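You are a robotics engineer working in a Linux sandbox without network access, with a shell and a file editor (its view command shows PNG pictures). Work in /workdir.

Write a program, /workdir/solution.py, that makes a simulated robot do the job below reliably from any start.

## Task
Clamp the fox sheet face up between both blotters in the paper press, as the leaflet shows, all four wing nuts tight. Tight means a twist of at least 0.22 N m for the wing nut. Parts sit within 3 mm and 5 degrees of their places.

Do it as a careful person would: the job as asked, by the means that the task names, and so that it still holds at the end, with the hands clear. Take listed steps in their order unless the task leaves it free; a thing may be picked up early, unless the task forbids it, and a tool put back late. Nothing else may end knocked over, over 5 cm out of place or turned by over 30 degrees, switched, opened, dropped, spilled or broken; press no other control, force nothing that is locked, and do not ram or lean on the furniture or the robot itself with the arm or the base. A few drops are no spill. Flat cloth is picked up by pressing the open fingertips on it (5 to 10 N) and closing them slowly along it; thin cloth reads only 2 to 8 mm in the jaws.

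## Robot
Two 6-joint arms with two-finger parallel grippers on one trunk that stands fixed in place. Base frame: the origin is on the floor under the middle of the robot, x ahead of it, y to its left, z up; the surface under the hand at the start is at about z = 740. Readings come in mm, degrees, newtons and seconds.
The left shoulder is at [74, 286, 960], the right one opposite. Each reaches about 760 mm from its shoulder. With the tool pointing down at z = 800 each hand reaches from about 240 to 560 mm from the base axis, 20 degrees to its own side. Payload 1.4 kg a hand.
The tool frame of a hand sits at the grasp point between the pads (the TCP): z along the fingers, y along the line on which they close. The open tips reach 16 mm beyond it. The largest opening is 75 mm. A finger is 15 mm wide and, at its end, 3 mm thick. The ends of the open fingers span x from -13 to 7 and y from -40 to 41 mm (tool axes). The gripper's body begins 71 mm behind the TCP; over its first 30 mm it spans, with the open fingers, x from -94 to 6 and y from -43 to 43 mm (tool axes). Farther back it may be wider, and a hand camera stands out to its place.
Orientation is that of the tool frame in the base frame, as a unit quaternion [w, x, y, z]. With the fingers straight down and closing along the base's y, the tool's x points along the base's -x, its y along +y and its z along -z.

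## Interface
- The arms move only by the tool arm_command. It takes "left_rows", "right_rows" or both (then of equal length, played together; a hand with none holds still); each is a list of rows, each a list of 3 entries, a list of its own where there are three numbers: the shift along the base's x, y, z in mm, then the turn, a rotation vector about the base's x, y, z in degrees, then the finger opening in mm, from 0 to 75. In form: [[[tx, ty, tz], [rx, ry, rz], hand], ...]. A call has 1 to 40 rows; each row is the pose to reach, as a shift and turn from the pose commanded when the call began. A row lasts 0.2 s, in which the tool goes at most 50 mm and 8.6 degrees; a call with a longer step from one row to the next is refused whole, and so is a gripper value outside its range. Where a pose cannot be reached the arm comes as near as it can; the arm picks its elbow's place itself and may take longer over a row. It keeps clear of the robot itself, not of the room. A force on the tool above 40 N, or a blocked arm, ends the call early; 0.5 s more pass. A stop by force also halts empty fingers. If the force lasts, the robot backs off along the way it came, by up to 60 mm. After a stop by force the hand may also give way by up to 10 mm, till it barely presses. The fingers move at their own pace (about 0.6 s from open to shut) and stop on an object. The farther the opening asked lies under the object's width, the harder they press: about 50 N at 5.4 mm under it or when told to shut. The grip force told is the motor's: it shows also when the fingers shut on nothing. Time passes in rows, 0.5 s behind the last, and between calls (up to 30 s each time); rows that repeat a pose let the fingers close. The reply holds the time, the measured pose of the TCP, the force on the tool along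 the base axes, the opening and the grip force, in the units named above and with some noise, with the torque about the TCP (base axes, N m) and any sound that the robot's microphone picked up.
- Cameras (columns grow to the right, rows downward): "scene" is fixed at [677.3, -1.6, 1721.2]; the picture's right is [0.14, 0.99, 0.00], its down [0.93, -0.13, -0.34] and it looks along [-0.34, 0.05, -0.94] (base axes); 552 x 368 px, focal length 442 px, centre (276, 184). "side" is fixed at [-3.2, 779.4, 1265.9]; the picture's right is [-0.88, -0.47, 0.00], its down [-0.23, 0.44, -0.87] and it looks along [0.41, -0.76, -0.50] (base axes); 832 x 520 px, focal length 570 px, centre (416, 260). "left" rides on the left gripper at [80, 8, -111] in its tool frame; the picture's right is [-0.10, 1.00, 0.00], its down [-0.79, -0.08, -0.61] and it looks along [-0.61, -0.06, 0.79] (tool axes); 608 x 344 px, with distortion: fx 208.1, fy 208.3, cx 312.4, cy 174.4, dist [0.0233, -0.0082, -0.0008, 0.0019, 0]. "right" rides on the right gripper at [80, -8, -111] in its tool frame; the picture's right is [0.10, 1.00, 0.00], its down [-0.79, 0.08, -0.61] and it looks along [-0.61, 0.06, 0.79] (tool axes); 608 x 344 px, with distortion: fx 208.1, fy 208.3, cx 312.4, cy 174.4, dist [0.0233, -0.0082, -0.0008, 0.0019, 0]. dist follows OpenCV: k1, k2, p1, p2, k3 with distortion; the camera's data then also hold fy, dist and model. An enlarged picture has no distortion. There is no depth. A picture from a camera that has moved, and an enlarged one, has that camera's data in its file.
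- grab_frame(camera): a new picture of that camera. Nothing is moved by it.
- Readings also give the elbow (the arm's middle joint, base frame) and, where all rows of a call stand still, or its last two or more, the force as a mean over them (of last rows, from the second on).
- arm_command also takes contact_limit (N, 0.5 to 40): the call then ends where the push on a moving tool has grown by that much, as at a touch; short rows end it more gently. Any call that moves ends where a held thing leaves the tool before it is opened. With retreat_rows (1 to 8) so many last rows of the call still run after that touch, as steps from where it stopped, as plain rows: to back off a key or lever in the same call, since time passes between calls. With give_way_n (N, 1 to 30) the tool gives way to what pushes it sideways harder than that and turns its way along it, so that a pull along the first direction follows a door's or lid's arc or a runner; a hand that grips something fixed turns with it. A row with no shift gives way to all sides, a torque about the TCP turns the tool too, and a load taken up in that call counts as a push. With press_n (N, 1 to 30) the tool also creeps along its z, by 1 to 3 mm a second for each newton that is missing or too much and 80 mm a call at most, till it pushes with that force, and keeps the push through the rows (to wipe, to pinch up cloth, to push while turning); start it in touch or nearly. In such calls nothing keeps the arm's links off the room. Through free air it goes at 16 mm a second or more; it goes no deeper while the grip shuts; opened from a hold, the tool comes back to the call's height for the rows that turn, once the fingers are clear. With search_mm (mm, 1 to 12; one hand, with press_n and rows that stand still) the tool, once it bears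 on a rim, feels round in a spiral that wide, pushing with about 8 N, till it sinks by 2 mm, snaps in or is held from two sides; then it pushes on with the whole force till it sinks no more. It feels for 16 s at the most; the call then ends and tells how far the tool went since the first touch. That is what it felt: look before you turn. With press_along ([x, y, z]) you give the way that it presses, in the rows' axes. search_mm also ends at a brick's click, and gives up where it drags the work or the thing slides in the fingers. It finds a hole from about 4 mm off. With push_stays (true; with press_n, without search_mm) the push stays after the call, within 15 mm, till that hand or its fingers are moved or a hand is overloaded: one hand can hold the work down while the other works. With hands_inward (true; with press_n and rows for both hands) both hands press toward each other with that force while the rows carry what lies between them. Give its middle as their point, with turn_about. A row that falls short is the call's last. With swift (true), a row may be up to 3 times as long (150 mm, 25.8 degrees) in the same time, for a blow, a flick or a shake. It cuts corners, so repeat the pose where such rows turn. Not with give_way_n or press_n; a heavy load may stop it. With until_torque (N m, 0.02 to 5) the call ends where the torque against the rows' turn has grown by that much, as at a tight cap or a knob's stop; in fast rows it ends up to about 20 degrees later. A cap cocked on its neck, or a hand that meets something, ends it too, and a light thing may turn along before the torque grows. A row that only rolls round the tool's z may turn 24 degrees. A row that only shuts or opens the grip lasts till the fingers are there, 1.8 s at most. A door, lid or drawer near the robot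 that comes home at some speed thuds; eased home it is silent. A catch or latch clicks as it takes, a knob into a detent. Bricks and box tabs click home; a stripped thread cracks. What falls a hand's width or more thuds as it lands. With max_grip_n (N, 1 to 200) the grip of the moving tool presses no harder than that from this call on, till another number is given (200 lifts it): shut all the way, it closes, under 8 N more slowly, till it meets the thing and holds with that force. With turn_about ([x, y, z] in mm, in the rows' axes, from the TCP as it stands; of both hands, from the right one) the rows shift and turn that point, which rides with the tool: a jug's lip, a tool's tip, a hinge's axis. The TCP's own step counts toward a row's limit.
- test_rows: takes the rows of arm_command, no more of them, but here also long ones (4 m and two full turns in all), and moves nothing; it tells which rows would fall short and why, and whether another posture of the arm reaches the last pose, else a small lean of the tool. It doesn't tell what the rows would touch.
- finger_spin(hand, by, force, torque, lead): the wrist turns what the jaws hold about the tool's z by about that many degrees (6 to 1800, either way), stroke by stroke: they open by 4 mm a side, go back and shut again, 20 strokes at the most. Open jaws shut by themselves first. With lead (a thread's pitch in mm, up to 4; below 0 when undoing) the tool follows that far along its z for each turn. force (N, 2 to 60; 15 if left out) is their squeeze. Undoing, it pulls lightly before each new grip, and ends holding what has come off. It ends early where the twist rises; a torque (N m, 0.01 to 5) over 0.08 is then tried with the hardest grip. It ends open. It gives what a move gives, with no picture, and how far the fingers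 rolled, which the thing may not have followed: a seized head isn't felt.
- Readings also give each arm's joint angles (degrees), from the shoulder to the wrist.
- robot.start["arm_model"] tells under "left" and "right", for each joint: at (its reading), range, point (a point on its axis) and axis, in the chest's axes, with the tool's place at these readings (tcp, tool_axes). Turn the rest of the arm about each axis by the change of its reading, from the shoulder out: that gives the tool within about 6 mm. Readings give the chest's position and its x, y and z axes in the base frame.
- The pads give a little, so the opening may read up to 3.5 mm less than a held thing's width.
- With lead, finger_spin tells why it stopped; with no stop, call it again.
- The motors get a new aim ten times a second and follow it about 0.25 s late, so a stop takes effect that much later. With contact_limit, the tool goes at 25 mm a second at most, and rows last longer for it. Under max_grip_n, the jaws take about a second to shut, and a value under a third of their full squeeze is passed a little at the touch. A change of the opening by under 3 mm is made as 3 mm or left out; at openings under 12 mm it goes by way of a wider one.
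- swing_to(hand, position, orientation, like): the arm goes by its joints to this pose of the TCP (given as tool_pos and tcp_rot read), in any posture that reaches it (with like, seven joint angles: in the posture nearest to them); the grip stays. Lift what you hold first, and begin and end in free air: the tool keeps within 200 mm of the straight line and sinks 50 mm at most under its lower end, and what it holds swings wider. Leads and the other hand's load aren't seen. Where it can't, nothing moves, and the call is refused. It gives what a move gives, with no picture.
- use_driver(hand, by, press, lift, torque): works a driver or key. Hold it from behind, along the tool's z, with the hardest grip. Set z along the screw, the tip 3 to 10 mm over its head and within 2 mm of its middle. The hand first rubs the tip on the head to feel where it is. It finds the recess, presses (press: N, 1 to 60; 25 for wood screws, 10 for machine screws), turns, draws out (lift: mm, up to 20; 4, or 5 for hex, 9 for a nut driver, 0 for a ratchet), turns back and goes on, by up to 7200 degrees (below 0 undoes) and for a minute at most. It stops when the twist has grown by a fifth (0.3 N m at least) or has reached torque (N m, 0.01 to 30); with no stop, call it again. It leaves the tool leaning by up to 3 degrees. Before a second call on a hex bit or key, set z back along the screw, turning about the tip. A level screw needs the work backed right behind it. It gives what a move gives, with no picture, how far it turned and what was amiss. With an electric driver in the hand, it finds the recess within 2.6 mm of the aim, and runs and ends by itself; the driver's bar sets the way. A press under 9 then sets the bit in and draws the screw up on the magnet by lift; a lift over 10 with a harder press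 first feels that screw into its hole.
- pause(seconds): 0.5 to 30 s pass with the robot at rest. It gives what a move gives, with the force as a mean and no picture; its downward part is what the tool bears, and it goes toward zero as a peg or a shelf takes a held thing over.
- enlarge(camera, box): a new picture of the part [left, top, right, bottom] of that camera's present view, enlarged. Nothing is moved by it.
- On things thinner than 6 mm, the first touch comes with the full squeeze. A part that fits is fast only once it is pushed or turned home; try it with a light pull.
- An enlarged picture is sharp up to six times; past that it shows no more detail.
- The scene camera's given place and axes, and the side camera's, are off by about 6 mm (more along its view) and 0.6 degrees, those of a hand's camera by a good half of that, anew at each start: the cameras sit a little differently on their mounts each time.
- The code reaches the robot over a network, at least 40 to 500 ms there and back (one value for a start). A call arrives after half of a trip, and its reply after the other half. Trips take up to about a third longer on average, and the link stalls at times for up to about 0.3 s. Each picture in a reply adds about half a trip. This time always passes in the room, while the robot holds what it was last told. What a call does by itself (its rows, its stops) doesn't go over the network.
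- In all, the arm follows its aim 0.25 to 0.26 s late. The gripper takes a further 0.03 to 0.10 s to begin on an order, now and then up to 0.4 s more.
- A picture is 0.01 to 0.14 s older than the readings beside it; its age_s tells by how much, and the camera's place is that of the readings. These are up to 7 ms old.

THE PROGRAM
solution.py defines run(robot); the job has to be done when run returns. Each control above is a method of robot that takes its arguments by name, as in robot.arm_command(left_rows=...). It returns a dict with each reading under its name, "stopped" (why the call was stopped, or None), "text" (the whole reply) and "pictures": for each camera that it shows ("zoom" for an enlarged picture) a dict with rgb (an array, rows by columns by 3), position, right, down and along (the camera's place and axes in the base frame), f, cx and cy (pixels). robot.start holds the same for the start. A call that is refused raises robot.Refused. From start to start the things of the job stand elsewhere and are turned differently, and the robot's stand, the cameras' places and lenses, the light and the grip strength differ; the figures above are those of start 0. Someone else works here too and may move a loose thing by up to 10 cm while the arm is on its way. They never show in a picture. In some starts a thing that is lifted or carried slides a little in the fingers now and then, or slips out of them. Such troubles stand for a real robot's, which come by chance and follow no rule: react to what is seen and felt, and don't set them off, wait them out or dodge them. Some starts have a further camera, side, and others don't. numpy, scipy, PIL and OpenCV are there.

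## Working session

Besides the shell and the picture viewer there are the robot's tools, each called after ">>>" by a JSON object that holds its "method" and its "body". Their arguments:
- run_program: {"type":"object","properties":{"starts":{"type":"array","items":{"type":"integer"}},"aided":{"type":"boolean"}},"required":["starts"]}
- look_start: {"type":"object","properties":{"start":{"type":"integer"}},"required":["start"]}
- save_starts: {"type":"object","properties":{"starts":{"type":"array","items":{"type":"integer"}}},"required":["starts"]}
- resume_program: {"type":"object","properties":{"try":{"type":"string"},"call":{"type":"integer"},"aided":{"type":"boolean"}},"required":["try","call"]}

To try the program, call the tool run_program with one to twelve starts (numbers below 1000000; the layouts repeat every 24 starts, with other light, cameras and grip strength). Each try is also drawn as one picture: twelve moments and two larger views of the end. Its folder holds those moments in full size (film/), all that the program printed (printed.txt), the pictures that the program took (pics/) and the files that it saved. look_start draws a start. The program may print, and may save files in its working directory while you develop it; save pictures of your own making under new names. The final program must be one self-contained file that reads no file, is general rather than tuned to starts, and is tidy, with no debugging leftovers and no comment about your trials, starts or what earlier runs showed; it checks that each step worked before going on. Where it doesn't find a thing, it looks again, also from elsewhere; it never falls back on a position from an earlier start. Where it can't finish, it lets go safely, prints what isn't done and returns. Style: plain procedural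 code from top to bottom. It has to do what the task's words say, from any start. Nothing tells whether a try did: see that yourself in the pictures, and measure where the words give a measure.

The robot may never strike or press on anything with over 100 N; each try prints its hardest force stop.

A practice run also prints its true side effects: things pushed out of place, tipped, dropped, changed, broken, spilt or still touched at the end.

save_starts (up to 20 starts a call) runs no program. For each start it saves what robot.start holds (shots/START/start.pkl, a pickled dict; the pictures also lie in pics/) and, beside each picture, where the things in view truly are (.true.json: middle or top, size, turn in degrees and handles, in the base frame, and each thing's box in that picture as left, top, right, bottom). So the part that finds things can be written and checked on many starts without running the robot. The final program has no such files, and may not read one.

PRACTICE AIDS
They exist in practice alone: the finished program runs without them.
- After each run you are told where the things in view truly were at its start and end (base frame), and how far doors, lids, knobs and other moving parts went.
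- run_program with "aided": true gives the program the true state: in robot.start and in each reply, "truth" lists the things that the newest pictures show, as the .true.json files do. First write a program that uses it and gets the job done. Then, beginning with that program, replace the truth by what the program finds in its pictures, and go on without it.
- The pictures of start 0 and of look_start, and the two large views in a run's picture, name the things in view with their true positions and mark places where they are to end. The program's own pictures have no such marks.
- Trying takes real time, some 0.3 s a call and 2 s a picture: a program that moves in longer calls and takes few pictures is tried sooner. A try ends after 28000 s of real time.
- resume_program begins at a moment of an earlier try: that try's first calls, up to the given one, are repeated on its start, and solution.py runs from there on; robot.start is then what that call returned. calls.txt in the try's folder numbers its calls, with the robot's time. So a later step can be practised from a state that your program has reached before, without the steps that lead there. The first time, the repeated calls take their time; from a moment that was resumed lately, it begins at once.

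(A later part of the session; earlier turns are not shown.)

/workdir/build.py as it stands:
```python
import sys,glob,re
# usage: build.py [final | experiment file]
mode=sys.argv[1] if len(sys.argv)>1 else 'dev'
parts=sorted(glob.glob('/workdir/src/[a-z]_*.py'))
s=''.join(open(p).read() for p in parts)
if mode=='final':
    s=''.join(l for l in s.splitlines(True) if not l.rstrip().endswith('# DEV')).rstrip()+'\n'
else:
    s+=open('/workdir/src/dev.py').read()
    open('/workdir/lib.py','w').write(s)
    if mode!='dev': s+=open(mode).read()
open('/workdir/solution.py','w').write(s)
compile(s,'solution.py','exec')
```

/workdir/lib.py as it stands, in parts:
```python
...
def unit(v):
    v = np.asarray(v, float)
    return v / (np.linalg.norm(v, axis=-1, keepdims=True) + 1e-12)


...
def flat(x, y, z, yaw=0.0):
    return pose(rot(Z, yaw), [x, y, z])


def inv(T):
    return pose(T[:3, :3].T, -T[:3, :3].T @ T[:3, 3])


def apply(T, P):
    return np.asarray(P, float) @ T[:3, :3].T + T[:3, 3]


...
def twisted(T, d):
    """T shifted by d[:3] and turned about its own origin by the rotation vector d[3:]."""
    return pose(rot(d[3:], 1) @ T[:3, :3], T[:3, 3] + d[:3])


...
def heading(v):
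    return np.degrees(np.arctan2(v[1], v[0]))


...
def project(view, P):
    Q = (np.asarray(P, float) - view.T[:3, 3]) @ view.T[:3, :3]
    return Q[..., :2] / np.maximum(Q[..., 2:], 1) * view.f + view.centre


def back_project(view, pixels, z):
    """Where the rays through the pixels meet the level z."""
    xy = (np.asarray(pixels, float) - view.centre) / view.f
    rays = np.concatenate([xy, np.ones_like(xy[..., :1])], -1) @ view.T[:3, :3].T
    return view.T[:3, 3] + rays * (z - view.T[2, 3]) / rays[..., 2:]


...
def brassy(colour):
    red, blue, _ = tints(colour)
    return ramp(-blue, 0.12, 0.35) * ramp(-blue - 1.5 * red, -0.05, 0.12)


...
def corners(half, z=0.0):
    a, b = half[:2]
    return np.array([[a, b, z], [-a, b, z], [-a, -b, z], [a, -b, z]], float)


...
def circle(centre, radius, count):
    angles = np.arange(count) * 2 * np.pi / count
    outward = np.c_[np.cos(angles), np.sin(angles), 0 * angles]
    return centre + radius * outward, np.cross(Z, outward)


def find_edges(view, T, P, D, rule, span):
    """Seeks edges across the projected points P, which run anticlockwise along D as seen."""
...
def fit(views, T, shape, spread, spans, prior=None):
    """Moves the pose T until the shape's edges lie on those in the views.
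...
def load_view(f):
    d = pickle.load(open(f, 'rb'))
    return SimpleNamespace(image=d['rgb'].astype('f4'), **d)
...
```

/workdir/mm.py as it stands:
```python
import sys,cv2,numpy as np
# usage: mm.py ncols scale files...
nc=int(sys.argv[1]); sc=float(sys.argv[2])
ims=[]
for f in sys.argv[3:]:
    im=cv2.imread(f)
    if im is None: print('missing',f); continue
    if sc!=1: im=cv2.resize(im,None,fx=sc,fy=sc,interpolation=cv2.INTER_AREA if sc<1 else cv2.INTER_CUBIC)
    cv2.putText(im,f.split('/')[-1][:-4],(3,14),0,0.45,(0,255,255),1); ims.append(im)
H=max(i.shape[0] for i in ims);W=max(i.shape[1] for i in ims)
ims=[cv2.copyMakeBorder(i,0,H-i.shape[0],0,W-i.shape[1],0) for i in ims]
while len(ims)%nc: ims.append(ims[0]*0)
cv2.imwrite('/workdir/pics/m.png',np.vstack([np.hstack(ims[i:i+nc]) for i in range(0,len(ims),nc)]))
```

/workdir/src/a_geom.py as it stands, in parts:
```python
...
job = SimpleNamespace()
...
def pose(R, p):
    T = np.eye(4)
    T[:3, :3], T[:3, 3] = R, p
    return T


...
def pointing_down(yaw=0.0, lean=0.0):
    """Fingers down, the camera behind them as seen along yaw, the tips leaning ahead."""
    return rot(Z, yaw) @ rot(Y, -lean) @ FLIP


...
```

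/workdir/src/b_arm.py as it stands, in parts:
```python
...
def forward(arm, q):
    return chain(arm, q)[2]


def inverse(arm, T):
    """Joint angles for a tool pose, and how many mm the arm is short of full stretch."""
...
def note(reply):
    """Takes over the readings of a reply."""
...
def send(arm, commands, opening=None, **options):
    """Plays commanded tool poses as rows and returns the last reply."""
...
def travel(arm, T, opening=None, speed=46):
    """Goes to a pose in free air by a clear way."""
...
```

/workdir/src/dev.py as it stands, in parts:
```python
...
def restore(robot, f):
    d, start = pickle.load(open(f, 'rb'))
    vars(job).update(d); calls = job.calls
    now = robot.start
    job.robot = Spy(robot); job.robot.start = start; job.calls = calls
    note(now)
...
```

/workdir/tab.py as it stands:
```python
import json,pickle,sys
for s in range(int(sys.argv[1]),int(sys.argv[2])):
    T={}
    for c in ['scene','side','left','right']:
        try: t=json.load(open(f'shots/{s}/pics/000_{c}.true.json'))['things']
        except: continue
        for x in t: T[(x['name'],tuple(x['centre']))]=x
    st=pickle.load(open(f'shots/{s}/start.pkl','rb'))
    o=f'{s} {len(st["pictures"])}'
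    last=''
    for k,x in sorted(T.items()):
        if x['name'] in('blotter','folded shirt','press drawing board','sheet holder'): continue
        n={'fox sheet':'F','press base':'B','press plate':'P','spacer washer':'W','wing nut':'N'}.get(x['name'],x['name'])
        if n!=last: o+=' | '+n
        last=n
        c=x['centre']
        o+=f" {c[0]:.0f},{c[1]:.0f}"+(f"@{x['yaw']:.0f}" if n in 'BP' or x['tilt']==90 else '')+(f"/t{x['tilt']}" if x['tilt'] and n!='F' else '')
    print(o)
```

```bash
cd /workdir && python3 tab.py 0 24; cat shots/0/pics/000_scene.true.json | head -c 2500
```

```text
0 4 | F 483,-111 | B 503,34@-87 | P 469,273@-3 | W 281,168 295,432 344,22 349,74 | N 326,-246 326,-184 326,-122 342,-73@87/t90
1 4 | F 533,-11 | B 508,200@-90 | P 523,455@-90 | W 334,592 375,382 394,600/t37 474,327 | N 370,0@20/t90 376,-84 376,40 387,-160@90/t90
2 4 | F 533,-11 | B 508,200@-90 | P 539,542@0 | W 332,544 341,211 355,321 375,427 | N 369,-100@14/t90 376,-146 376,-22 377,20@148/t90
3 4 | F 583,-61 | B 558,150@-90 | P 597,409@-86 | W 374,273/t40 381,188 384,523 536,539 | N 426,-196 426,-10 438,-86@70/t90 441,-143@-55/t90
4 4 | F 533,-61 | B 508,150@-90 | P 533,407@83 | W 324,164/t40 339,289 377,518 608,272 | N 376,-196 376,-134 376,-72 376,-10
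5 4 | F 583,-11 | B 560,167@-91 | P 584,480@-96 | W 385,338 392,230 393,550 422,598/t46 | N 426,-146 426,-84 426,-22 426,40
6 4 | F 533,-211 | B 508,0@-90 | P 523,255@-90 | W 344,128 360,392 440,132 504,379 | N 376,-346 376,-284 376,-222 394,-150@-165/t90
7 4 | F 533,-111 | B 508,100@-90 | P 523,355@-90 | W 324,112/t44 345,413 374,312 440,502/t30 | N 364,-240@-21/t90 365,-194@-120/t90 376,-122 376,-60
8 4 | F 583,-11 | B 558,200@-90 | P 573,455@-90 | W 382,441 395,281 413,586 489,329 | N 405,55@138/t90 412,-34@92/t90 426,-146 426,-84
9 4 | F 533,-111 | B 508,100@-90 | P 523,355@-90 | W 322,489/t33 341,387 358,223 415,476 | N 376,-246 376,-184 376,-122 376,-60
10 4 | F 583,-11 | B 558,200@-90 | P 507,597@-2/t4 | W 372,381/t33 372,491/t31 407,242 435,426 | N 425,49@-112/t90 426,-146 426,-84 426,-22
11 4 | F 483,-211 | B 458,0@-90 | P 470,355@163 | W 273,106/t38 274,48/t42 340,150 497,171 | N 320,-295@-64/t90 326,-346 326,-222 326,-160
12 4 | F 483,-11 | leaflet 740,233 | B 458,200@-90 | P 478,549@30 | W 282,570 311,481 422,333 532,332 | N 326,-84 326,-22 326,40 333,-152@136/t90
13 4 | F 483,-111 | B 458,100@-90 | P 473,355@-90 | W 275,499/t32 285,427 306,54 474,229 | N 326,-246 326,-184 337,-82@178/t90 343,-129@-36/t90
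14 4 | F 533,-211 | B 508,0@-90 | P 549,335@-2 | W 329,111 371,316 392,127 446,125 | N 354,-243@154/t90 376,-346 376,-284 376,-160
15 4 | F 533,-161 | B 508,50@-90 | P 523,305@-90 | W 335,438 370,173 415,430 477,173 | N 376,-234 376,-172 376,-110 384,-306@-57/t90
16 4 | F 483,-161 | B 458,50@-90 | P 510,300@3 | W 273,221/t36 286,394 311,273 320,448/t41 | N 326,-296 326,-234 326,-172 326,-110
17 4 | F 533,-111 | B 508,100@-90 | P 523,355@-90 | W 332,363 370,222 463,485 529,234 | N 367,-174@-5/t90 376,-246 376,-60 389,-133@-134/t90
18 4 | F 533,-61 | B 508,150@-90 | P 523,405@-90 | W 324,220/t40 342,367 393,529 503,537 | N 376,-196 376,-134 376,-72 378,5@72/t90
19 4 | F 483,-161 | B 458,50@-90 | P 519,295@2 | W 275,193/t43 303,426 341,184 386,428 | N 312,-315@-179/t90 326,-234 326,-172 326,-110
20 4 | F 483,-161 | B 466,19@-89 | P 481,369@-177 | W 274,245/t38 326,214 447,212 493,209 | N 309,-216@-65/t90 326,-172 326,-110 327,-280@-84/t90
21 4 | F 583,-161 | B 558,50@-90 | P 540,258@92 | W 396,437 397,74 469,449/t39 530,449/t44 | N 425,-189@91/t90 426,-296 426,-234 426,-110
22 4 | F 483,-61 | B 433,144@179 | P 498,431@-170 | W 274,388/t40 300,223 325,481 351,336 | N 326,-180@-162/t90 326,-134 326,-72 334,-38@-6/t90
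23 4 | F 583,-61 | B 532,166@75 | P 573,405@-90 | W 392,496 405,366 417,419 461,531 | N 426,-134 426,-72 426,-10 442,-212@35/t90
{"time_s": 0.0, "things": [{"name": "press base", "centre": [503.0, 34.0, 776.0], "size": [190.0, 236.0, 57.0], "yaw": -87.0, "tilt": 0, "foot_top_z": [748.0, 805.0], "box": [222, 199, 331, 324]}, {"name": "blotter", "centre": [483.0, -158.0, 815.0], "size": [124.0, 166.0, 2.0], "yaw": 90.0, "tilt": 92, "foot_top_z": [753.0, 877.0], "box": [171, 211, 189, 303]}, {"name": "fox sheet", "centre": [483.0, -111.0, 805.0], "size": [105.0, 148.0, 1.0], "yaw": -90.0, "tilt": 88, "foot_top_z": [753.0, 858.0], "box": [195, 215, 212, 295]}, {"name": "blotter", "centre": [483.0, -208.0, 815.0], "size": [124.0, 166.0, 2.0], "yaw": 90.0, "tilt": 92, "foot_top_z": [753.0, 877.0], "box": [146, 215, 165, 307]}, {"name": "press plate", "centre": [469.0, 273.0, 767.0], "size": [190.0, 236.0, 38.0], "yaw": -3.0, "tilt": 0, "foot_top_z": [748.0, 786.0], "box": [319, 182, 440, 277]}, {"name": "spacer washer", "centre": [349.0, 74.0, 752.0], "size": [22.0, 22.0, 8.0], "yaw": 48.0, "tilt": 0, "foot_top_z": [748.0, 756.0], "box": [277, 186, 286, 196]}, {"name": "spacer washer", "centre": [344.0, 22.0, 752.0], "size": [22.0, 22.0, 8.0], "yaw": -143.0, "tilt": 0, "foot_top_z": [748.0, 756.0], "box": [254, 187, 264, 198]}, {"name": "spacer washer", "centre": [281.0, 168.0, 752.0], "size": [22.0, 22.0, 8.0], "yaw": 123.0, "tilt": 0, "foot_top_z": [748.0, 756.0], "box": [311, 154, 321, 164]}, {"name": "spacer washer", "centre": [295.0, 432.0, 752.0], "size": [22.0, 22.0, 8.0], "yaw": 133.0, "tilt": 0, "foot_top_z": [748.0, 756.0], "box": [420, 144, 430, 153]}, {"name": "wing nut", "centre": [342.0, -73.0, 756.0], "size": [39.0, 16.0, 21.0], "yaw": 87.0, "tilt": 90, "foot_top_z":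 [748.0, 764.0], "box": [209, 192, 227, 202]}, {"name": "wing nut", "centre": [326.0, -122.0, 758.0], "size": [39.0, 16.0, 21.0], "yaw": 175.0, "tilt": 0, "foot_top_z": [748.0, 769.0], "box": [192, 185, 200, 201]}, {"name": "wing nut", "centre": [326.0, -184.0, 758.0], "size": [39.0, 16.0, 21.0], "yaw": -170.0, "tilt": 0, "foot_top_z": [748.0, 769.0], "box": [165, 189, 173, 205]}, {"name": "wing nut", "centre": [326.0, -246.0, 758.0], "size": [39.0, 16.0, 21.0], "yaw": -155.0, "tilt": 0, "foot_top_z": [748.0, 769.0], "box": [136, 194, 146, 208]}, {"name": "press drawing board", "centre": [438.0, 100.0, 744.0], "size": [790.0, 320.0, 8.0], "yaw": -90.0, "tilt": 0, "foot_top_z": [740.0, 748.0], "box": [120, 140, 490, 329]}, {"name": "sheet holder", "centre": [483.0, -160.0, 762.0], "size": [140.0, 100.0, 28.0], "y
```

View /workdir/start0/pics/000_side.png

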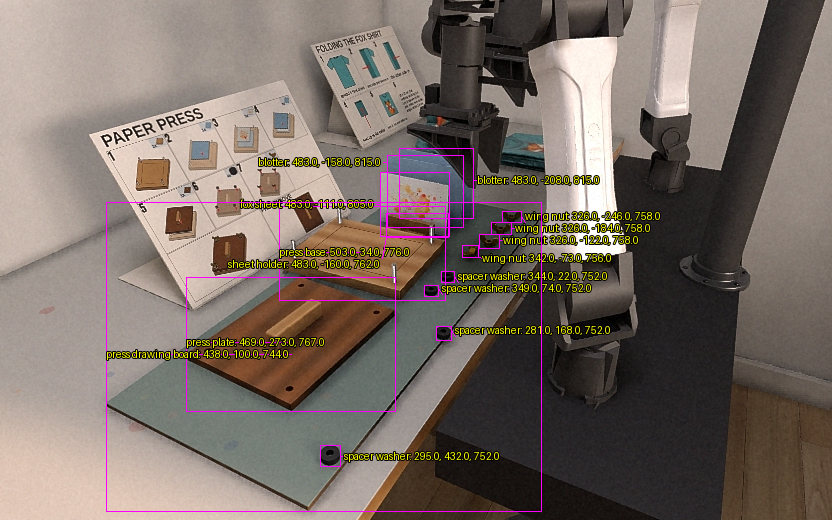

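```bash
cd /workdir && python3 mm.py 2 1 runs/008_start9/dbg/01[2-5]_nut.jpg; ls runs/008_start9 runs/008_start9/dbg; cat runs/008_start9/calls.txt | cut -c1-150 | head -60
```

```text
runs/008_start9:
calls.txt
dbg
film
film.png
log.txt
pics
printed.txt
solution.py
state_cal.pkl

runs/008_start9/dbg:
001_base.jpg
001_base.pkl
002_cal.jpg
002_cal.pkl
003_cal.jpg
003_cal.pkl
004_cal.jpg
004_cal.pkl
005_cal.jpg
005_cal.pkl
006_cal.jpg
006_cal.pkl
007_cal.jpg
007_cal.pkl
008_cal.jpg
008_cal.pkl
009_cal.jpg
009_cal.pkl
010_cal.jpg
010_cal.pkl
011_cal.jpg
011_cal.pkl
012_nut.jpg
012_nut.pkl
013_nut.jpg
013_nut.pkl
014_nut.jpg
014_nut.pkl
015_nut.jpg
015_nut.pkl
016_base.jpg
016_base.pkl
017_base.jpg
017_base.pkl
018_end.jpg
018_end.pkl
1 3.6 s arm_command
2 7.3 s arm_command
3 7.5 s enlarge
4 13.2 s arm_command
5 14.3 s pause
6 14.4 s enlarge
7 16.9 s arm_command
8 18.0 s pause
9 18.1 s enlarge
10 20.1 s arm_command
11 21.2 s pause
12 21.3 s enlarge
13 24.1 s arm_command
14 25.2 s pause
15 25.4 s enlarge
16 28.9 s arm_command
17 30.0 s pause
18 30.1 s enlarge
19 37.5 s arm_command
20 44.5 s arm_command
21 45.6 s pause
22 45.7 s enlarge
23 49.8 s arm_command
24 51.0 s pause
25 51.1 s enlarge
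26 54.1 s arm_command
27 55.2 s pause
28 55.3 s enlarge
29 57.1 s arm_command
30 58.3 s pause
31 58.4 s enlarge
32 61.2 s arm_command
33 62.3 s pause
34 62.4 s enlarge
35 67.8 s arm_command
36 68.6 s arm_command
37 69.4 s arm_command
38 70.3 s arm_command
39 70.4 s enlarge
40 72.5 s arm_command
41 73.3 s arm_command
42 74.2 s arm_command
43 75.0 s arm_command
44 75.1 s enlarge
45 77.7 s arm_command
46 78.6 s arm_command
47 79.4 s arm_command
48 80.2 s arm_command
49 80.4 s enlarge
50 81.9 s arm_command
51 82.9 s arm_command
52 83.8 s arm_command
53 84.6 s arm_command
54 84.7 s enlarge
55 88.0 s arm_command
56 89.5 s arm_command
57 90.3 s arm_command
58 91.1 s arm_command
59 91.9 s arm_command
60 92.8 s arm_command
```

View /workdir/pics/m.png

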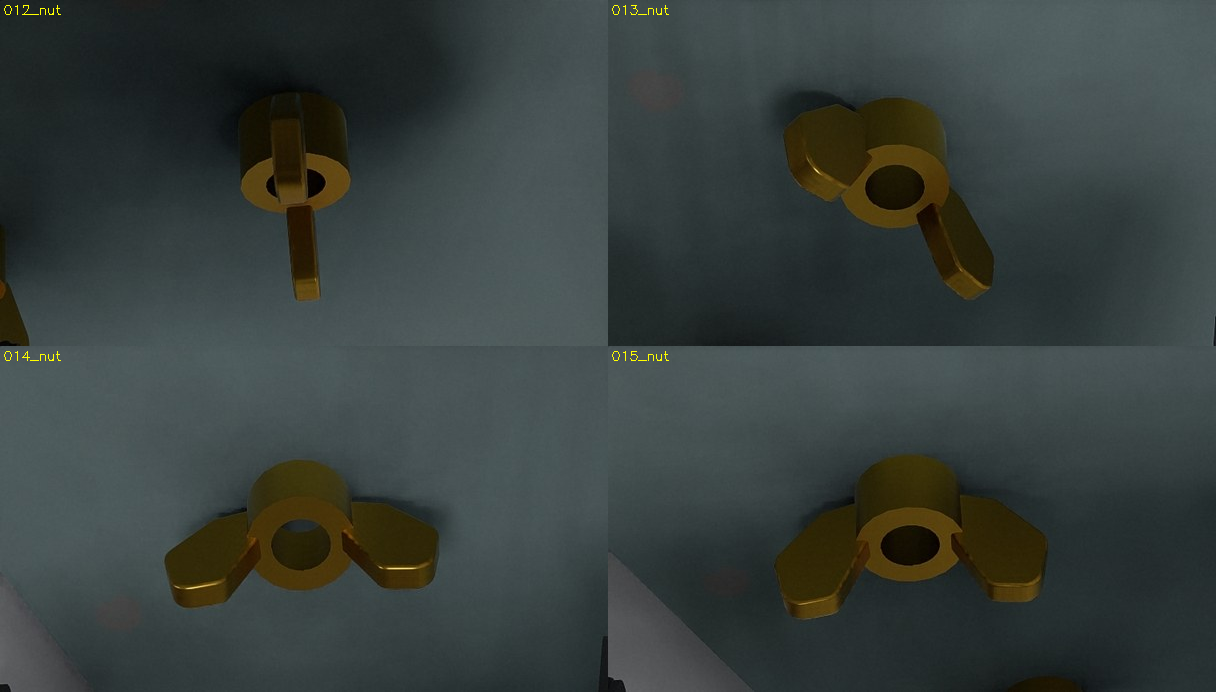

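```bash
cd /workdir && grep -v "tips\|cal" runs/008_start9/log.txt | cut -c1-170 | head -60; sed -n 35,39p runs/008_start9/printed.txt | cut -c1-300
```

```text
[7 #3] 001_base [-2.89 -5.19 -1.59 -0.56 -0.13 -0.12] 1.00
[62 #34] skip -20 0
[68 #35] travel [ 0.26 -1.37  0.09 -0.13 -0.48 -0.32]
[69 #36]     [0.17 0.01 0.09 0.03 0.36 0.04]
[69 #37]     [ 0.62  0.46  0.19 -0.11  0.01  0.2 ]
[70 #38]     [-0.37 -0.53 -0.21 -0.01 -0.04 -0.14]
[70 #39] 012_nut
[72 #40] travel [-0.33  0.26 -0.59 -0.12  0.06 -0.12]
[73 #41]     [-0.43 -0.64  0.05  0.16 -0.09  0.08]
[74 #42]     [-0.79 -0.97  0.19 -0.18  0.23 -0.35]
[75 #43]     [-0.49  0.82 -1.56  0.06 -0.13  0.15]
[75 #44] 013_nut
[78 #45] travel [-1.92 -3.06 -1.08  0.    0.32 -0.59]
[79 #46]     [ 0.49 -1.69  3.67 -0.44 -0.36  0.07]
[79 #47]     [ 0.8  -0.01  2.48 -0.31 -0.13  0.04]
[80 #48]     [ 0.74 -0.21  0.73  0.12  0.01  0.24]
[80 #49] 014_nut
[82 #50] travel [ 2.97 -2.36  5.27 -0.76 -0.22 -0.33]
[83 #51]     [ 1.33 -0.87  0.52 -0.45 -0.09  0.23]
[84 #52]     [-0.23 -0.55  0.59  0.18 -0.27 -0.02]
[85 #53]     [-0.66 -1.13  0.75 -0.11 -0.03 -0.28]
[85 #54] 015_nut
[85 #54] skip 30 10
[93 #61] 016_base [ 0.54 -0.18  0.49 -0.11 -0.01  0.1 ] 0.73
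[96 #62]    >> arm_command stopped in row 11 (left hand): the force on the tool changed by as much as was asked; the commanded pose now lies on the row's line, as far alo
[96 #62] touch [448.04 101.12 788.38] [0.1 0.  0.6] stopped in row 11 (left hand): the force on the tool changed by as much as was asked; the commanded pose now lies on t
[97 #63] touch [448.13 101.09 788.38] [-0.42 -0.12  0.47]
[98 #64] push [448.28 100.99 788.29] [-0.01 -0.31  1.41] [-0.2  0.2 -2.9 -0.  -0.   0. ]
[99 #65] push [448.38 100.89 788.09] [ 1.06 -0.61  2.75] [-0.5  -0.1  -5.7  -0.   -0.   -0.13]
[101 #66] push [448.41 100.95 787.89] [0.09 0.01 3.73] [-0.4  0.1 -8.5 -0.  -0.   0. ]
[102 #67] push [448.52 100.88 787.48] [ 0.1  -0.11  4.7 ] [ -0.5    0.2  -11.1    0.02   0.11  -0.13]
[103 #68] push [448.52 100.97 787.29] [-0.19  0.22  5.72] [ -0.4    0.3  -13.9    0.02   0.11  -0.  ]
[104 #69] push [448.5  100.8  787.09] [-0.71  0.39  6.48] [ -0.5    0.2  -16.7   -0.    -0.    -0.13]
[104 #70] 017_base [ 1.57 -0.88 -0.28 -0.19 -0.1   0.07] 0.71 tip over base [-61.13   1.81   0.97]
[107 #72] cmd offset [-0.9   1.3  -4.7   0.21  0.55  0.12]
[115 #79] stud gap 7.00
[116 #80] drag [413.44 174.43 806.5 ] [ 2.59 -0.87 -0.05] [-2.95 -0.17  5.49 -0.33 -0.25 -0.05]
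[118 #81] drag [412.23 174.87 806.61] [ 3.26 -1.84  0.27] [-9.45  0.53  5.29  0.01  1.23 -0.31]
[119 #82] drag [411.39 174.86 806.95] [ 4.42 -1.79  0.32] [-16.65   0.73   4.89   0.12   2.84  -0.34]
[120 #83] drag [407.37 175.12 807.02] [ 4.61 -0.99  0.19] [-20.65   0.53   4.79  -0.11   3.87  -0.25]
[122 #84] drag [401.09 176.08 806.87] [ 4.94 -0.94  0.01] [-22.35  -0.37   4.89  -0.11   4.22  -0.26]
[123 #85] drag [393.85 176.75 806.65] [ 4.4  -0.65 -0.33] [-23.05  -0.97   5.09  -0.34   4.33  -0.27]
[125 #86] drag [385.42 176.73 806.69] [ 4.17 -0.67 -0.11] [-22.55  -0.87   4.99  -0.34   4.21  -0.26]
[126 #87] drag [377.47 177.11 806.74] [ 4.5  -0.57  0.25] [-22.55  -1.17   4.89  -0.34   4.33  -0.27]
[128 #88] drag [369.84 176.79 806.69] [ 3.86 -0.2   0.03] [-22.85  -0.77   4.89  -0.34   4.22  -0.15]
[129 #89] drag [361.33 176.67 806.54] [ 3.96 -0.3  -0.22] [-22.25  -0.57   4.99  -0.46   4.22  -0.04]
[130 #90] drag [352.51 177.04 806.58] [ 3.98 -0.59 -0.18] [-21.35  -0.87   4.89  -0.46   3.99  -0.03]
[132 #91] drag [343.9  176.83 806.71] [ 3.82 -0.39  0.01] [-20.65  -0.57   4.69  -0.46   3.99   0.08]
[134 #94] 018_end
```

```bash
cd /workdir && python3 mm.py 1 2 runs/008_start9/dbg/015_nut.jpg runs/008_start9/dbg/013_nut.jpg
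```

```text
(no output)
```

View /workdir/pics/m.png

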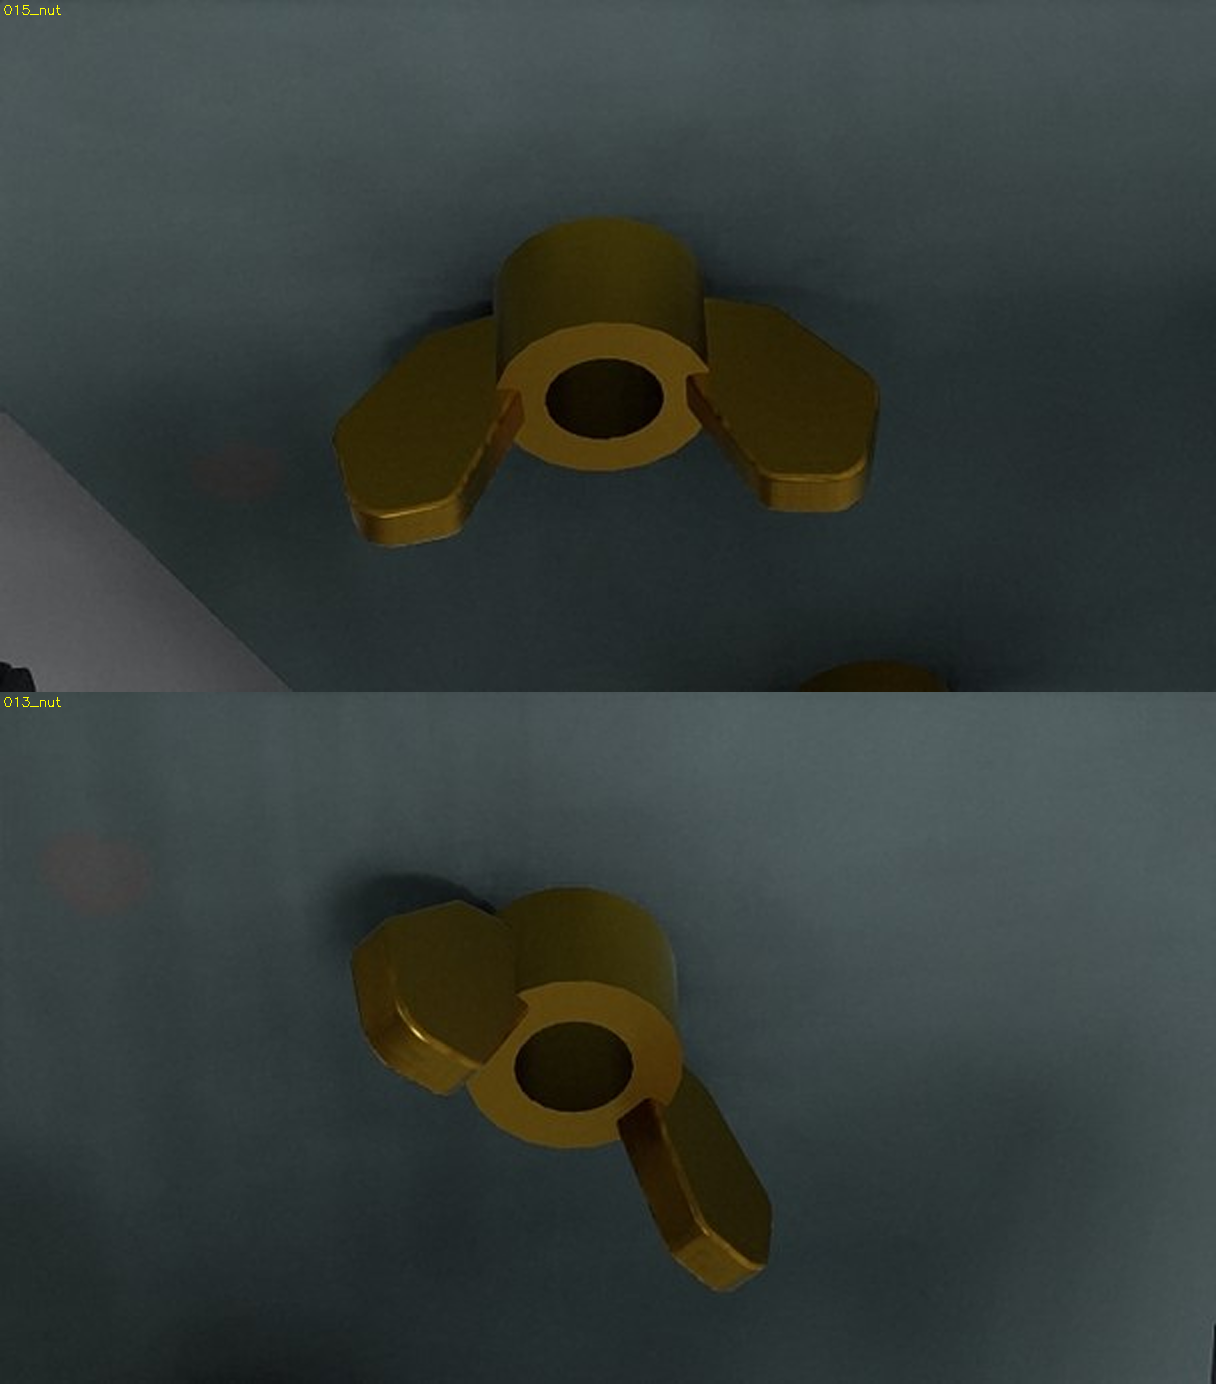

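```bash
cd /workdir && cat > src/d_shapes.py <<'EOF'
# ---------------------------------------------------------------- the parts' shapes

def cylinder(radius, low, high):
    return np.vstack([circle(z * Z, radius, 32)[0] for z in (low, high)])


def block(half, low, high):
    return np.vstack([corners(half, low), corners(half, high)])


def picture_plane(eye, P, middle):
    """P as seen from the eye, in mm across the line of sight to the middle; anticlockwise stays so."""
    back = unit(eye - middle)
    across = unit(np.cross([0.6, 0.8, 0] if abs(back[2]) > 0.7 else Z, back))
    Q = (P - eye) @ np.c_[across, np.cross(back, across), back]
    return Q[:, :2] * np.linalg.norm(eye - middle) / np.maximum(-Q[:, 2:], 1)


def rim_of(points):
    return cv2.convexHull(points.astype("f4"), returnPoints=False)[:, 0]


def uncovered(eye, P, parts, margin):
    """Which of the points lie outside the outlines of the convex parts."""
    free, spots = np.ones(len(P), bool), picture_plane(eye, P, P.mean(0))
    for part in parts:
        rim = picture_plane(eye, part, P.mean(0))
        rim = rim[rim_of(rim)]
        side = unit(np.roll(rim, -1, 0) - rim)
        free &= ((spots[:, None] - rim) * np.c_[side[:, 1], -side[:, 0]]).sum(2).max(1) > margin
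    return free


def silhouette(eye, parts, step, screens=()):
    """Points and directions on the outline of a body made of convex parts."""
    points, directions = [], []
    for i, part in enumerate(parts):
        rim = part[rim_of(picture_plane(eye, part, part.mean(0)))]
        sides = np.roll(rim, -1, 0) - rim
        ends = np.cumsum(np.linalg.norm(sides, axis=1))
        marks = np.arange(step / 2, ends[-1], step)
        side = np.searchsorted(ends, marks)
        D = unit(sides[side])
        P = rim[side] + sides[side] - D * (ends[side] - marks)[:, None]
        free = uncovered(eye, P, parts[:i] + parts[i + 1:] + list(screens), step / 3)
        points.append(P[free])
        directions.append(D[free])
    return np.vstack(points), np.vstack(directions)

EOF
python3 build.py && cat > meas3.py <<'EOF'
from lib import *
vs=[load_view('runs/008_start9/dbg/%03d_nut.pkl'%i) for i in (12,13,14,15)]
def parts(p):
    R,H,t=p[:3];w=p[3:].reshape(-1,2)
    wing=np.array([[x,s*t,z] for x,z in w for s in (1,-1)])
    return [cylinder(R,0,H),wing,wing*[-1,1,1]]
p=np.array([8,10,1.7, 6,1.5,13,3,19.5,12.5,17.5,20,12,21,6,10])
Ts=[]
for v in vs:
    sh=lambda e:[silhouette(e,parts(p),1.)+(brass_inside,)]
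    best=None
    for yaw in range(0,180,15):
        T=flat(376,-60,748,yaw)
        m=brassy(v.image);ys,xs=np.nonzero(m[40:320,120:480]>.5);c=back_project(v,[xs.mean()+120,ys.mean()+40],758)
        T=flat(c[0],c[1],748,yaw)
        T,q=fit([v],T,sh,[9,9,1,.5,.5,20],[30,20,12,8,4,3])
        if best is None or q>best[1]: best=T,q
    print(best[0][:3,3],heading(best[0][:3,0]),best[1]);Ts.append(best[0])
from scipy.spatial import cKDTree
cs=[]
for v,T in zip(vs,Ts):
    P,D=silhouette(apply(inv(T),v.T[:3,3]),parts(p),.4)
    uv,n,w=find_edges(v,T,P,D,brass_inside,14);cs.append(uv[w>.5])
def res(x):
    pp=x[:len(p)];r=[]
    for i,v in enumerate(vs):
        d=x[len(p)+4*i:][:4];T=twisted(Ts[i],np.r_[d[:3],0,0,d[3]])
        ds=[]
        for part in parts(pp):
            u=project(v,apply(T,part));u=u[rim_of(u)];s=unit(np.roll(u,-1,0)-u)
            ds.append(((cs[i][:,None]-u)*np.c_[s[:,1],-s[:,0]]).sum(2).max(1))
        r.append(np.min(ds,0));r.append(d[2:3]*3)
    r.append((pp-p)*.3);r.append([(pp[0]-8)*30])
    return np.concatenate(r)
s=least_squares(res,np.r_[p,np.zeros(16)],loss='cauchy',diff_step=1e-4)
print(s.x[:3],s.x[3:len(p)].reshape(-1,2),s.x[len(p):].reshape(4,4),np.median(abs(s.fun)))
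for i,v in enumerate(vs):
    d=s.x[len(p)+4*i:][:4];T=twisted(Ts[i],np.r_[d[:3],0,0,d[3]]);print(T[:3,3])
    im=np.ascontiguousarray(np.clip(v.image[:,:,::-1]*1.8,0,255).astype('u1'))
    for P in (silhouette(apply(inv(T),v.T[:3,3]),parts(s.x[:len(p)]),.7)[0],circle(s.x[1]*Z,4.4,20)[0],circle(s.x[1]*Z,8,30)[0]):
        for u in project(v,apply(T,P)): im[int(u[1]),int(u[0])]=(0,0,255);im[int(u[1]),int(u[0])+1]=(0,0,255)
    cv2.imwrite('pics/n%d.png'%i,im[60:330,130:480])
EOF
python3 meas3.py && python3 mm.py 2 1.6 pics/n[0-3].png
```

```text
[376.92 -61.81 749.11] -19.903280948257382 0.9019607901573181
[374.71 -63.08 748.92] -19.30986786090525 0.7506928443908691
[374.19 -63.63 749.81] -20.14365534210644 0.6505897641181946
[374.21 -62.93 750.22] -19.963698940810964 0.5684443116188049
[ 7.89 10.33  1.87] [[ 5.79  2.27]
 [13.01  4.38]
 [19.85 12.39]
 [17.8  20.3 ]
 [11.4  20.12]
 [ 6.07  9.97]] [[ 0.47 -0.19 -0.52 -0.21]
 [ 0.1  -0.1  -0.35 -0.42]
 [ 0.04  0.26  0.17  0.15]
 [ 0.07  0.31  0.09  0.28]] 0.38348277445381207
[377.39 -62.   748.59]
[374.81 -63.18 748.57]
[374.23 -63.37 749.98]
[374.28 -62.63 750.31]
```

View /workdir/pics/m.png

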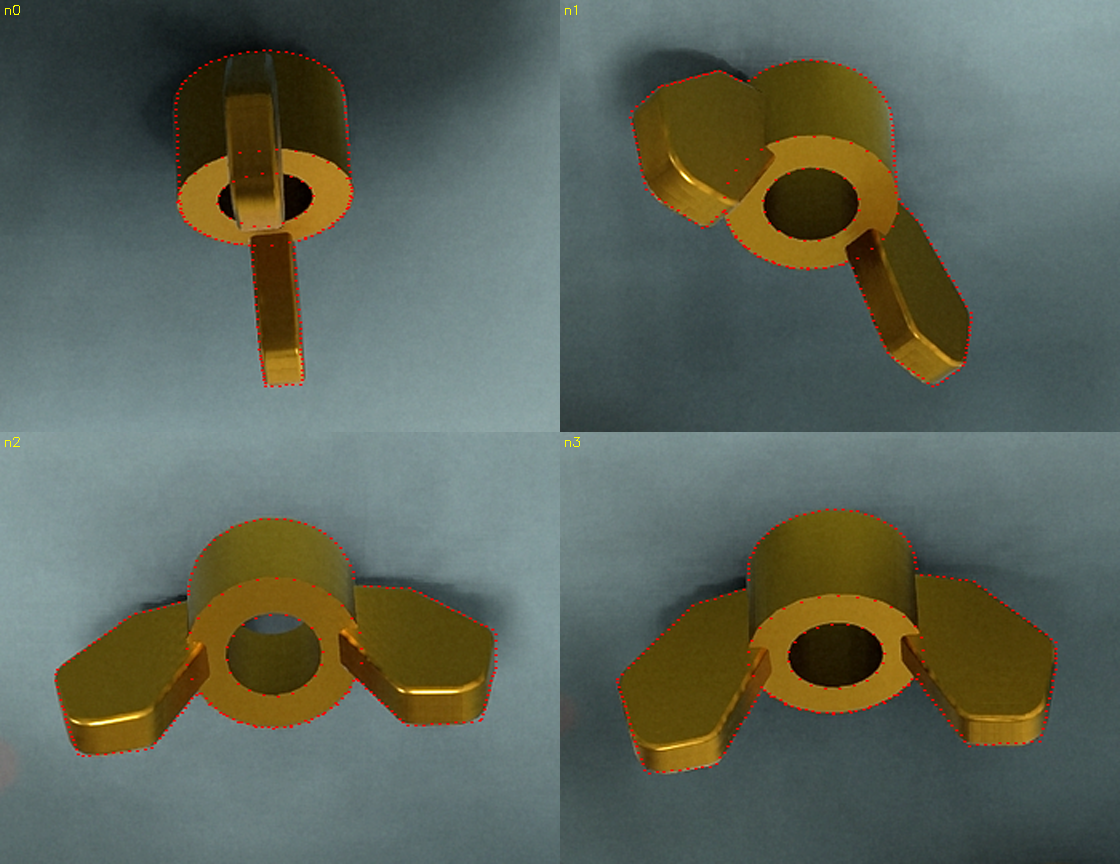

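```bash
cd /workdir && cat > exp2.py <<'EOF'
def obstacles():
    return job.obs
def run(robot):
    restore(robot,'/workdir/runs/008_start9/state_cal.pkl');L,R=job.arms
    rng=np.random.default_rng(1);data=[]
    for yaw,p in ((-20,[420,300,840]),(-100,[400,60,830])):
        travel(L,pose(pointing_down(yaw),p),20)
        q0=inverse(L,L.command)[0];c=q0.copy();s=np.ones(6)
        for i in range(48):
            if i%4==0: s=-s;step=s*L.band*rng.uniform(1.3,2.2,6)
            else: step=s*rng.uniform(.03,.35,6)
            n=(1,3)[(i//8)%2]
            r=send(L,[forward(L,c+step*(k+1)/n) for k in range(n)]);c=c+step
            a=L.q.copy();r2=note(job.robot.pause(seconds=.5))
            data.append((c.copy(),a,L.q.copy(),np.array(r2['left_joint angles']),n,np.array(r2['left_tool_pos'])))
    pickle.dump(data,open('fr.pkl','wb'))
EOF
python3 build.py exp2.py
```

```text
(no output)
```

>>> {"method": "resume_program", "body": {"try": "008_start9", "call": 34, "aided": true}}

```text
start 9: the program ran to its end; ended at 276 s after 194 calls; force stops 0; side effects: none; picture: runs/009_start9/film.png
truly, at the start (base frame, mm): press base middle [508.0, 100.0, 776.0], turned -90.0 degrees; blotter middle [533.0, -158.0, 815.0], turned 90.0 degrees; fox sheet middle [533.0, -111.0, 805.0], turned -90.0 degrees; blotter middle [533.0, -208.0, 815.0], turned 90.0 degrees; press plate middle [523.0, 355.0, 767.0], turned -90.0 degrees; spacer washer middle [341.0, 387.0, 752.0], turned 169.0 degrees; spacer washer middle [358.0, 223.0, 752.0], turned 139.0 degrees; spacer washer middle [415.0, 476.0, 752.0], turned 172.0 degrees; spacer washer middle [322.0, 489.0, 749.0], turned 23.0 degrees; wing nut middle [376.0, -60.0, 758.0], turned 160.0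 degrees; wing nut middle [376.0, -122.0, 758.0], turned 175.0 degrees; wing nut middle [376.0, -184.0, 758.0], turned -170.0 degrees; wing nut middle [376.0, -246.0, 758.0], turned -155.0 degrees; press drawing board middle [488.0, 100.0, 744.0], turned -90.0 degrees; sheet holder middle [533.0, -160.0, 762.0], turned -90.0 degrees
truly, at the end (base frame, mm): press base middle [508.0, 100.0, 776.0], turned -90.0 degrees; blotter middle [533.0, -158.0, 815.0], turned 90.0 degrees; fox sheet middle [533.0, -111.0, 805.0], turned -90.0 degrees; blotter middle [533.0, -208.0, 815.0], turned 90.0 degrees; press plate middle [523.0, 355.0, 767.0], turned -90.0 degrees; spacer washer middle [341.0, 387.0, 752.0], turned 169.0 degrees; spacer washer middle [358.0, 223.0, 752.0], turned 139.0 degrees; spacer washer middle [415.0, 476.0, 752.0], turned 172.0 degrees; spacer washer middle [322.0, 489.0, 749.0], turned 23.0 degrees; wing nut middle [376.0, -60.0, 758.0], turned 160.0 degrees; wing nut middle [376.0, -122.0, 758.0], turned 175.0 degrees; wing nut middle [376.0, -184.0, 758.0], turned -170.0 degrees; wing nut middle [376.0, -246.0, 758.0], turned -155.0 degrees; press drawing board middle [488.0, 100.0, 744.0], turned -90.0 degrees; sheet holder middle [533.0, -160.0, 762.0], turned -90.0 degrees; leaflet middle [777.0, 158.0, 873.0], turned -91.0 degrees
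```

```bash
cd /workdir && cat > ana3.py <<'EOF'
import pickle,numpy as np
np.set_printoptions(precision=2,suppress=True,linewidth=200)
d=pickle.load(open('runs/009_start9/fr.pkl','rb'))
for i in list(range(1,25))+list(range(49,65)):
    c,a,q,j,n,p=d[i]
    print(i,n,'lead',c-q,'moved',q-d[i-1][2],'late',np.abs(q-a).max().round(2))
for h in (0,48):
  for sg in (0,1):
    L=np.array([d[i][0]-d[i][2] for i in range(h+1,h+48) if (i//4)%2==sg and i%4>0]);print(h,sg,L.mean(0),L.std(0))
EOF
python3 ana3.py
```

```text
1 1 lead [-0.22 -1.25 -0.04 -0.5  -0.39 -0.46] moved [-0.36  0.03 -0.39  0.14 -0.03 -0.22] late 0.13
2 1 lead [-0.27 -1.13  0.02 -0.49 -0.22 -0.37] moved [-0.09 -0.4  -0.19 -0.19 -0.24 -0.25] late 0.13
3 1 lead [-0.17 -0.92 -0.17 -0.33 -0.41 -0.34] moved [-0.2  -0.32 -0.09 -0.28  0.   -0.37] late 0.3
4 1 lead [ 0.17  0.49  0.04  0.3  -0.02  0.04] moved [0.2  0.15 1.13 0.07 0.22 0.6 ] late 0.12
5 1 lead [ 0.24  0.56 -0.02  0.51  0.27  0.39] moved [ 0.13 -0.    0.29  0.07 -0.07 -0.02] late 0.1
6 1 lead [0.24 0.63 0.21 0.45 0.23 0.27] moved [ 0.05  0.13 -0.05  0.11  0.27  0.42] late 0.03
7 1 lead [ 0.28  0.74 -0.    0.69  0.36  0.37] moved [ 0.18 -0.    0.51 -0.05  0.07  0.17] late 0.04
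8 3 lead [ 0.   -0.84 -0.39 -0.29 -0.1  -0.17] moved [-0.08 -0.04 -1.05  0.08 -0.16 -0.37] late 0.14
9 3 lead [ 0.   -0.82 -0.46 -0.33 -0.33 -0.32] moved [-0.09 -0.08 -0.23 -0.26 -0.08 -0.03] late 0.13
10 3 lead [-0.06 -0.84 -0.25 -0.39 -0.41 -0.29] moved [-0.05 -0.01 -0.45 -0.2  -0.22 -0.15] late 0.0
11 3 lead [-0.23 -0.79 -0.59 -0.43 -0.17 -0.43] moved [ 0.07 -0.28  0.05 -0.3  -0.32 -0.04] late 0.13
12 3 lead [0.18 0.44 0.21 0.22 0.19 0.33] moved [ 0.11  0.11  0.58 -0.06  0.44  0.19] late 0.07
13 3 lead [0.42 0.61 0.36 0.13 0.28 0.15] moved [0.06 0.15 0.09 0.2  0.19 0.28] late 0.03
14 3 lead [0.22 0.64 0.14 0.18 0.36 0.31] moved [ 0.49  0.02  0.52  0.03  0.07 -0.03] late 0.18
15 3 lead [0.28 0.51 0.39 0.08 0.55 0.45] moved [ 0.2   0.22 -0.1   0.13 -0.08  0.03] late 0.02
16 1 lead [ 0.   -0.86 -0.61 -0.47 -0.13 -0.06] moved [-0.08 -0.13 -0.22 -0.32 -0.11 -0.25] late 0.04
17 1 lead [-0.11 -0.75 -0.63 -0.3  -0.31 -0.12] moved [-0.2  -0.34 -0.28 -0.31 -0.02 -0.03] late 0.08
18 1 lead [-0.16 -0.84 -0.32 -0.45 -0.38 -0.23] moved [-0.29 -0.02 -0.42  0.09 -0.05 -0.17] late 0.09
19 1 lead [-0.21 -0.69 -0.34 -0.19 -0.38 -0.17] moved [-0.21 -0.22 -0.13 -0.42 -0.24 -0.23] late 0.02
20 1 lead [0.04 0.92 0.3  0.5  0.19 0.33] moved [0.21 0.03 0.83 0.05 0.14 0.23] late 0.08
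21 1 lead [ 0.07  0.69 -0.11  0.33  0.26  0.47] moved [0.03 0.33 0.52 0.3  0.06 0.07] late 0.22
22 1 lead [0.17 0.57 0.33 0.16 0.37 0.47] moved [ 0.25  0.39 -0.16  0.44  0.11  0.32] late 0.09
23 1 lead [0.32 0.68 0.17 0.34 0.19 0.43] moved [0.1  0.08 0.22 0.01 0.28 0.11] late 0.08
24 3 lead [ 0.07 -0.66 -0.58 -0.1  -0.5  -0.2 ] moved [-0.19 -0.26 -0.43 -0.46 -0.05 -0.01] late 0.13
49 1 lead [-0.21 -1.14  0.18 -0.64 -0.27 -0.27] moved [-0.25 -0.04 -0.64 -0.01 -0.12 -0.21] late 0.13
50 1 lead [-0.16 -0.87  0.12 -0.32 -0.23 -0.35] moved [-0.17 -0.48 -0.15 -0.51 -0.2  -0.14] late 0.07
51 1 lead [-0.1  -0.91 -0.36 -0.2  -0.38 -0.64] moved [-0.4  -0.14  0.18 -0.17 -0.    0.08] late 0.13
52 1 lead [0.06 0.21 0.81 0.01 0.38 0.26] moved [ 0.3   0.1   0.08  0.76  0.04 -0.08] late 0.21
53 1 lead [0.16 0.22 0.27 0.13 0.37 0.1 ] moved [-0.05  0.03  0.64 -0.04  0.35  0.19] late 0.07
54 1 lead [ 0.22  0.21  0.53 -0.01  0.39  0.25] moved [ 0.08  0.06 -0.02  0.19  0.04 -0.09] late 0.06
55 1 lead [ 0.31  0.47  0.59 -0.04  0.33  0.18] moved [ 0.04 -0.05  0.23  0.14  0.18  0.37] late 0.05
56 3 lead [-0.06 -0.56 -0.6  -0.38 -0.1  -0.41] moved [-0.13 -0.1  -0.34 -0.58 -0.18 -0.26] late 0.04
57 3 lead [ 0.02 -0.69  0.11 -0.62 -0.38 -0.63] moved [-0.17  0.02 -0.89  0.04  0.09  0.02] late 0.04
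58 3 lead [-0.13 -1.01  0.42 -0.93 -0.25 -0.16] moved [ 0.04  0.05 -0.44 -0.01 -0.32 -0.6 ] late 0.08
59 3 lead [-0.11 -0.74  0.13 -0.09 -0.32 -0.16] moved [-0.11 -0.46  0.15 -1.07 -0.13 -0.04] late 0.6
60 3 lead [0.17 0.26 0.35 0.29 0.24 0.48] moved [0.24 0.08 1.31 0.53 0.34 0.21] late 0.19
61 3 lead [0.21 0.44 0.26 0.13 0.15 0.22] moved [ 0.04 -0.01  0.26  0.39  0.24  0.51] late 0.02
62 3 lead [0.24 0.66 0.01 0.08 0.23 0.54] moved [ 0.07 -0.08  0.45  0.21 -0.02  0.01] late 0.03
63 3 lead [0.28 0.64 0.11 0.24 0.31 0.3 ] moved [0.21 0.31 0.04 0.18 0.21 0.58] late 0.03
64 1 lead [ 0.1  -0.58 -0.65 -0.07 -0.37 -0.21] moved [-0.19 -0.17 -0.47 -0.53  0.04 -0.11] late 0.34
0 0 [-0.12 -0.87 -0.27 -0.37 -0.38 -0.27] [0.09 0.13 0.17 0.1  0.08 0.1 ]
0 1 [0.22 0.58 0.21 0.28 0.31 0.36] [0.1  0.11 0.15 0.18 0.1  0.1 ]
48 0 [-0.12 -0.85 -0.11 -0.4  -0.31 -0.31] [0.08 0.16 0.23 0.22 0.07 0.16]
48 1 [0.22 0.54 0.22 0.12 0.33 0.33] [0.09 0.17 0.17 0.1  0.07 0.14]
```

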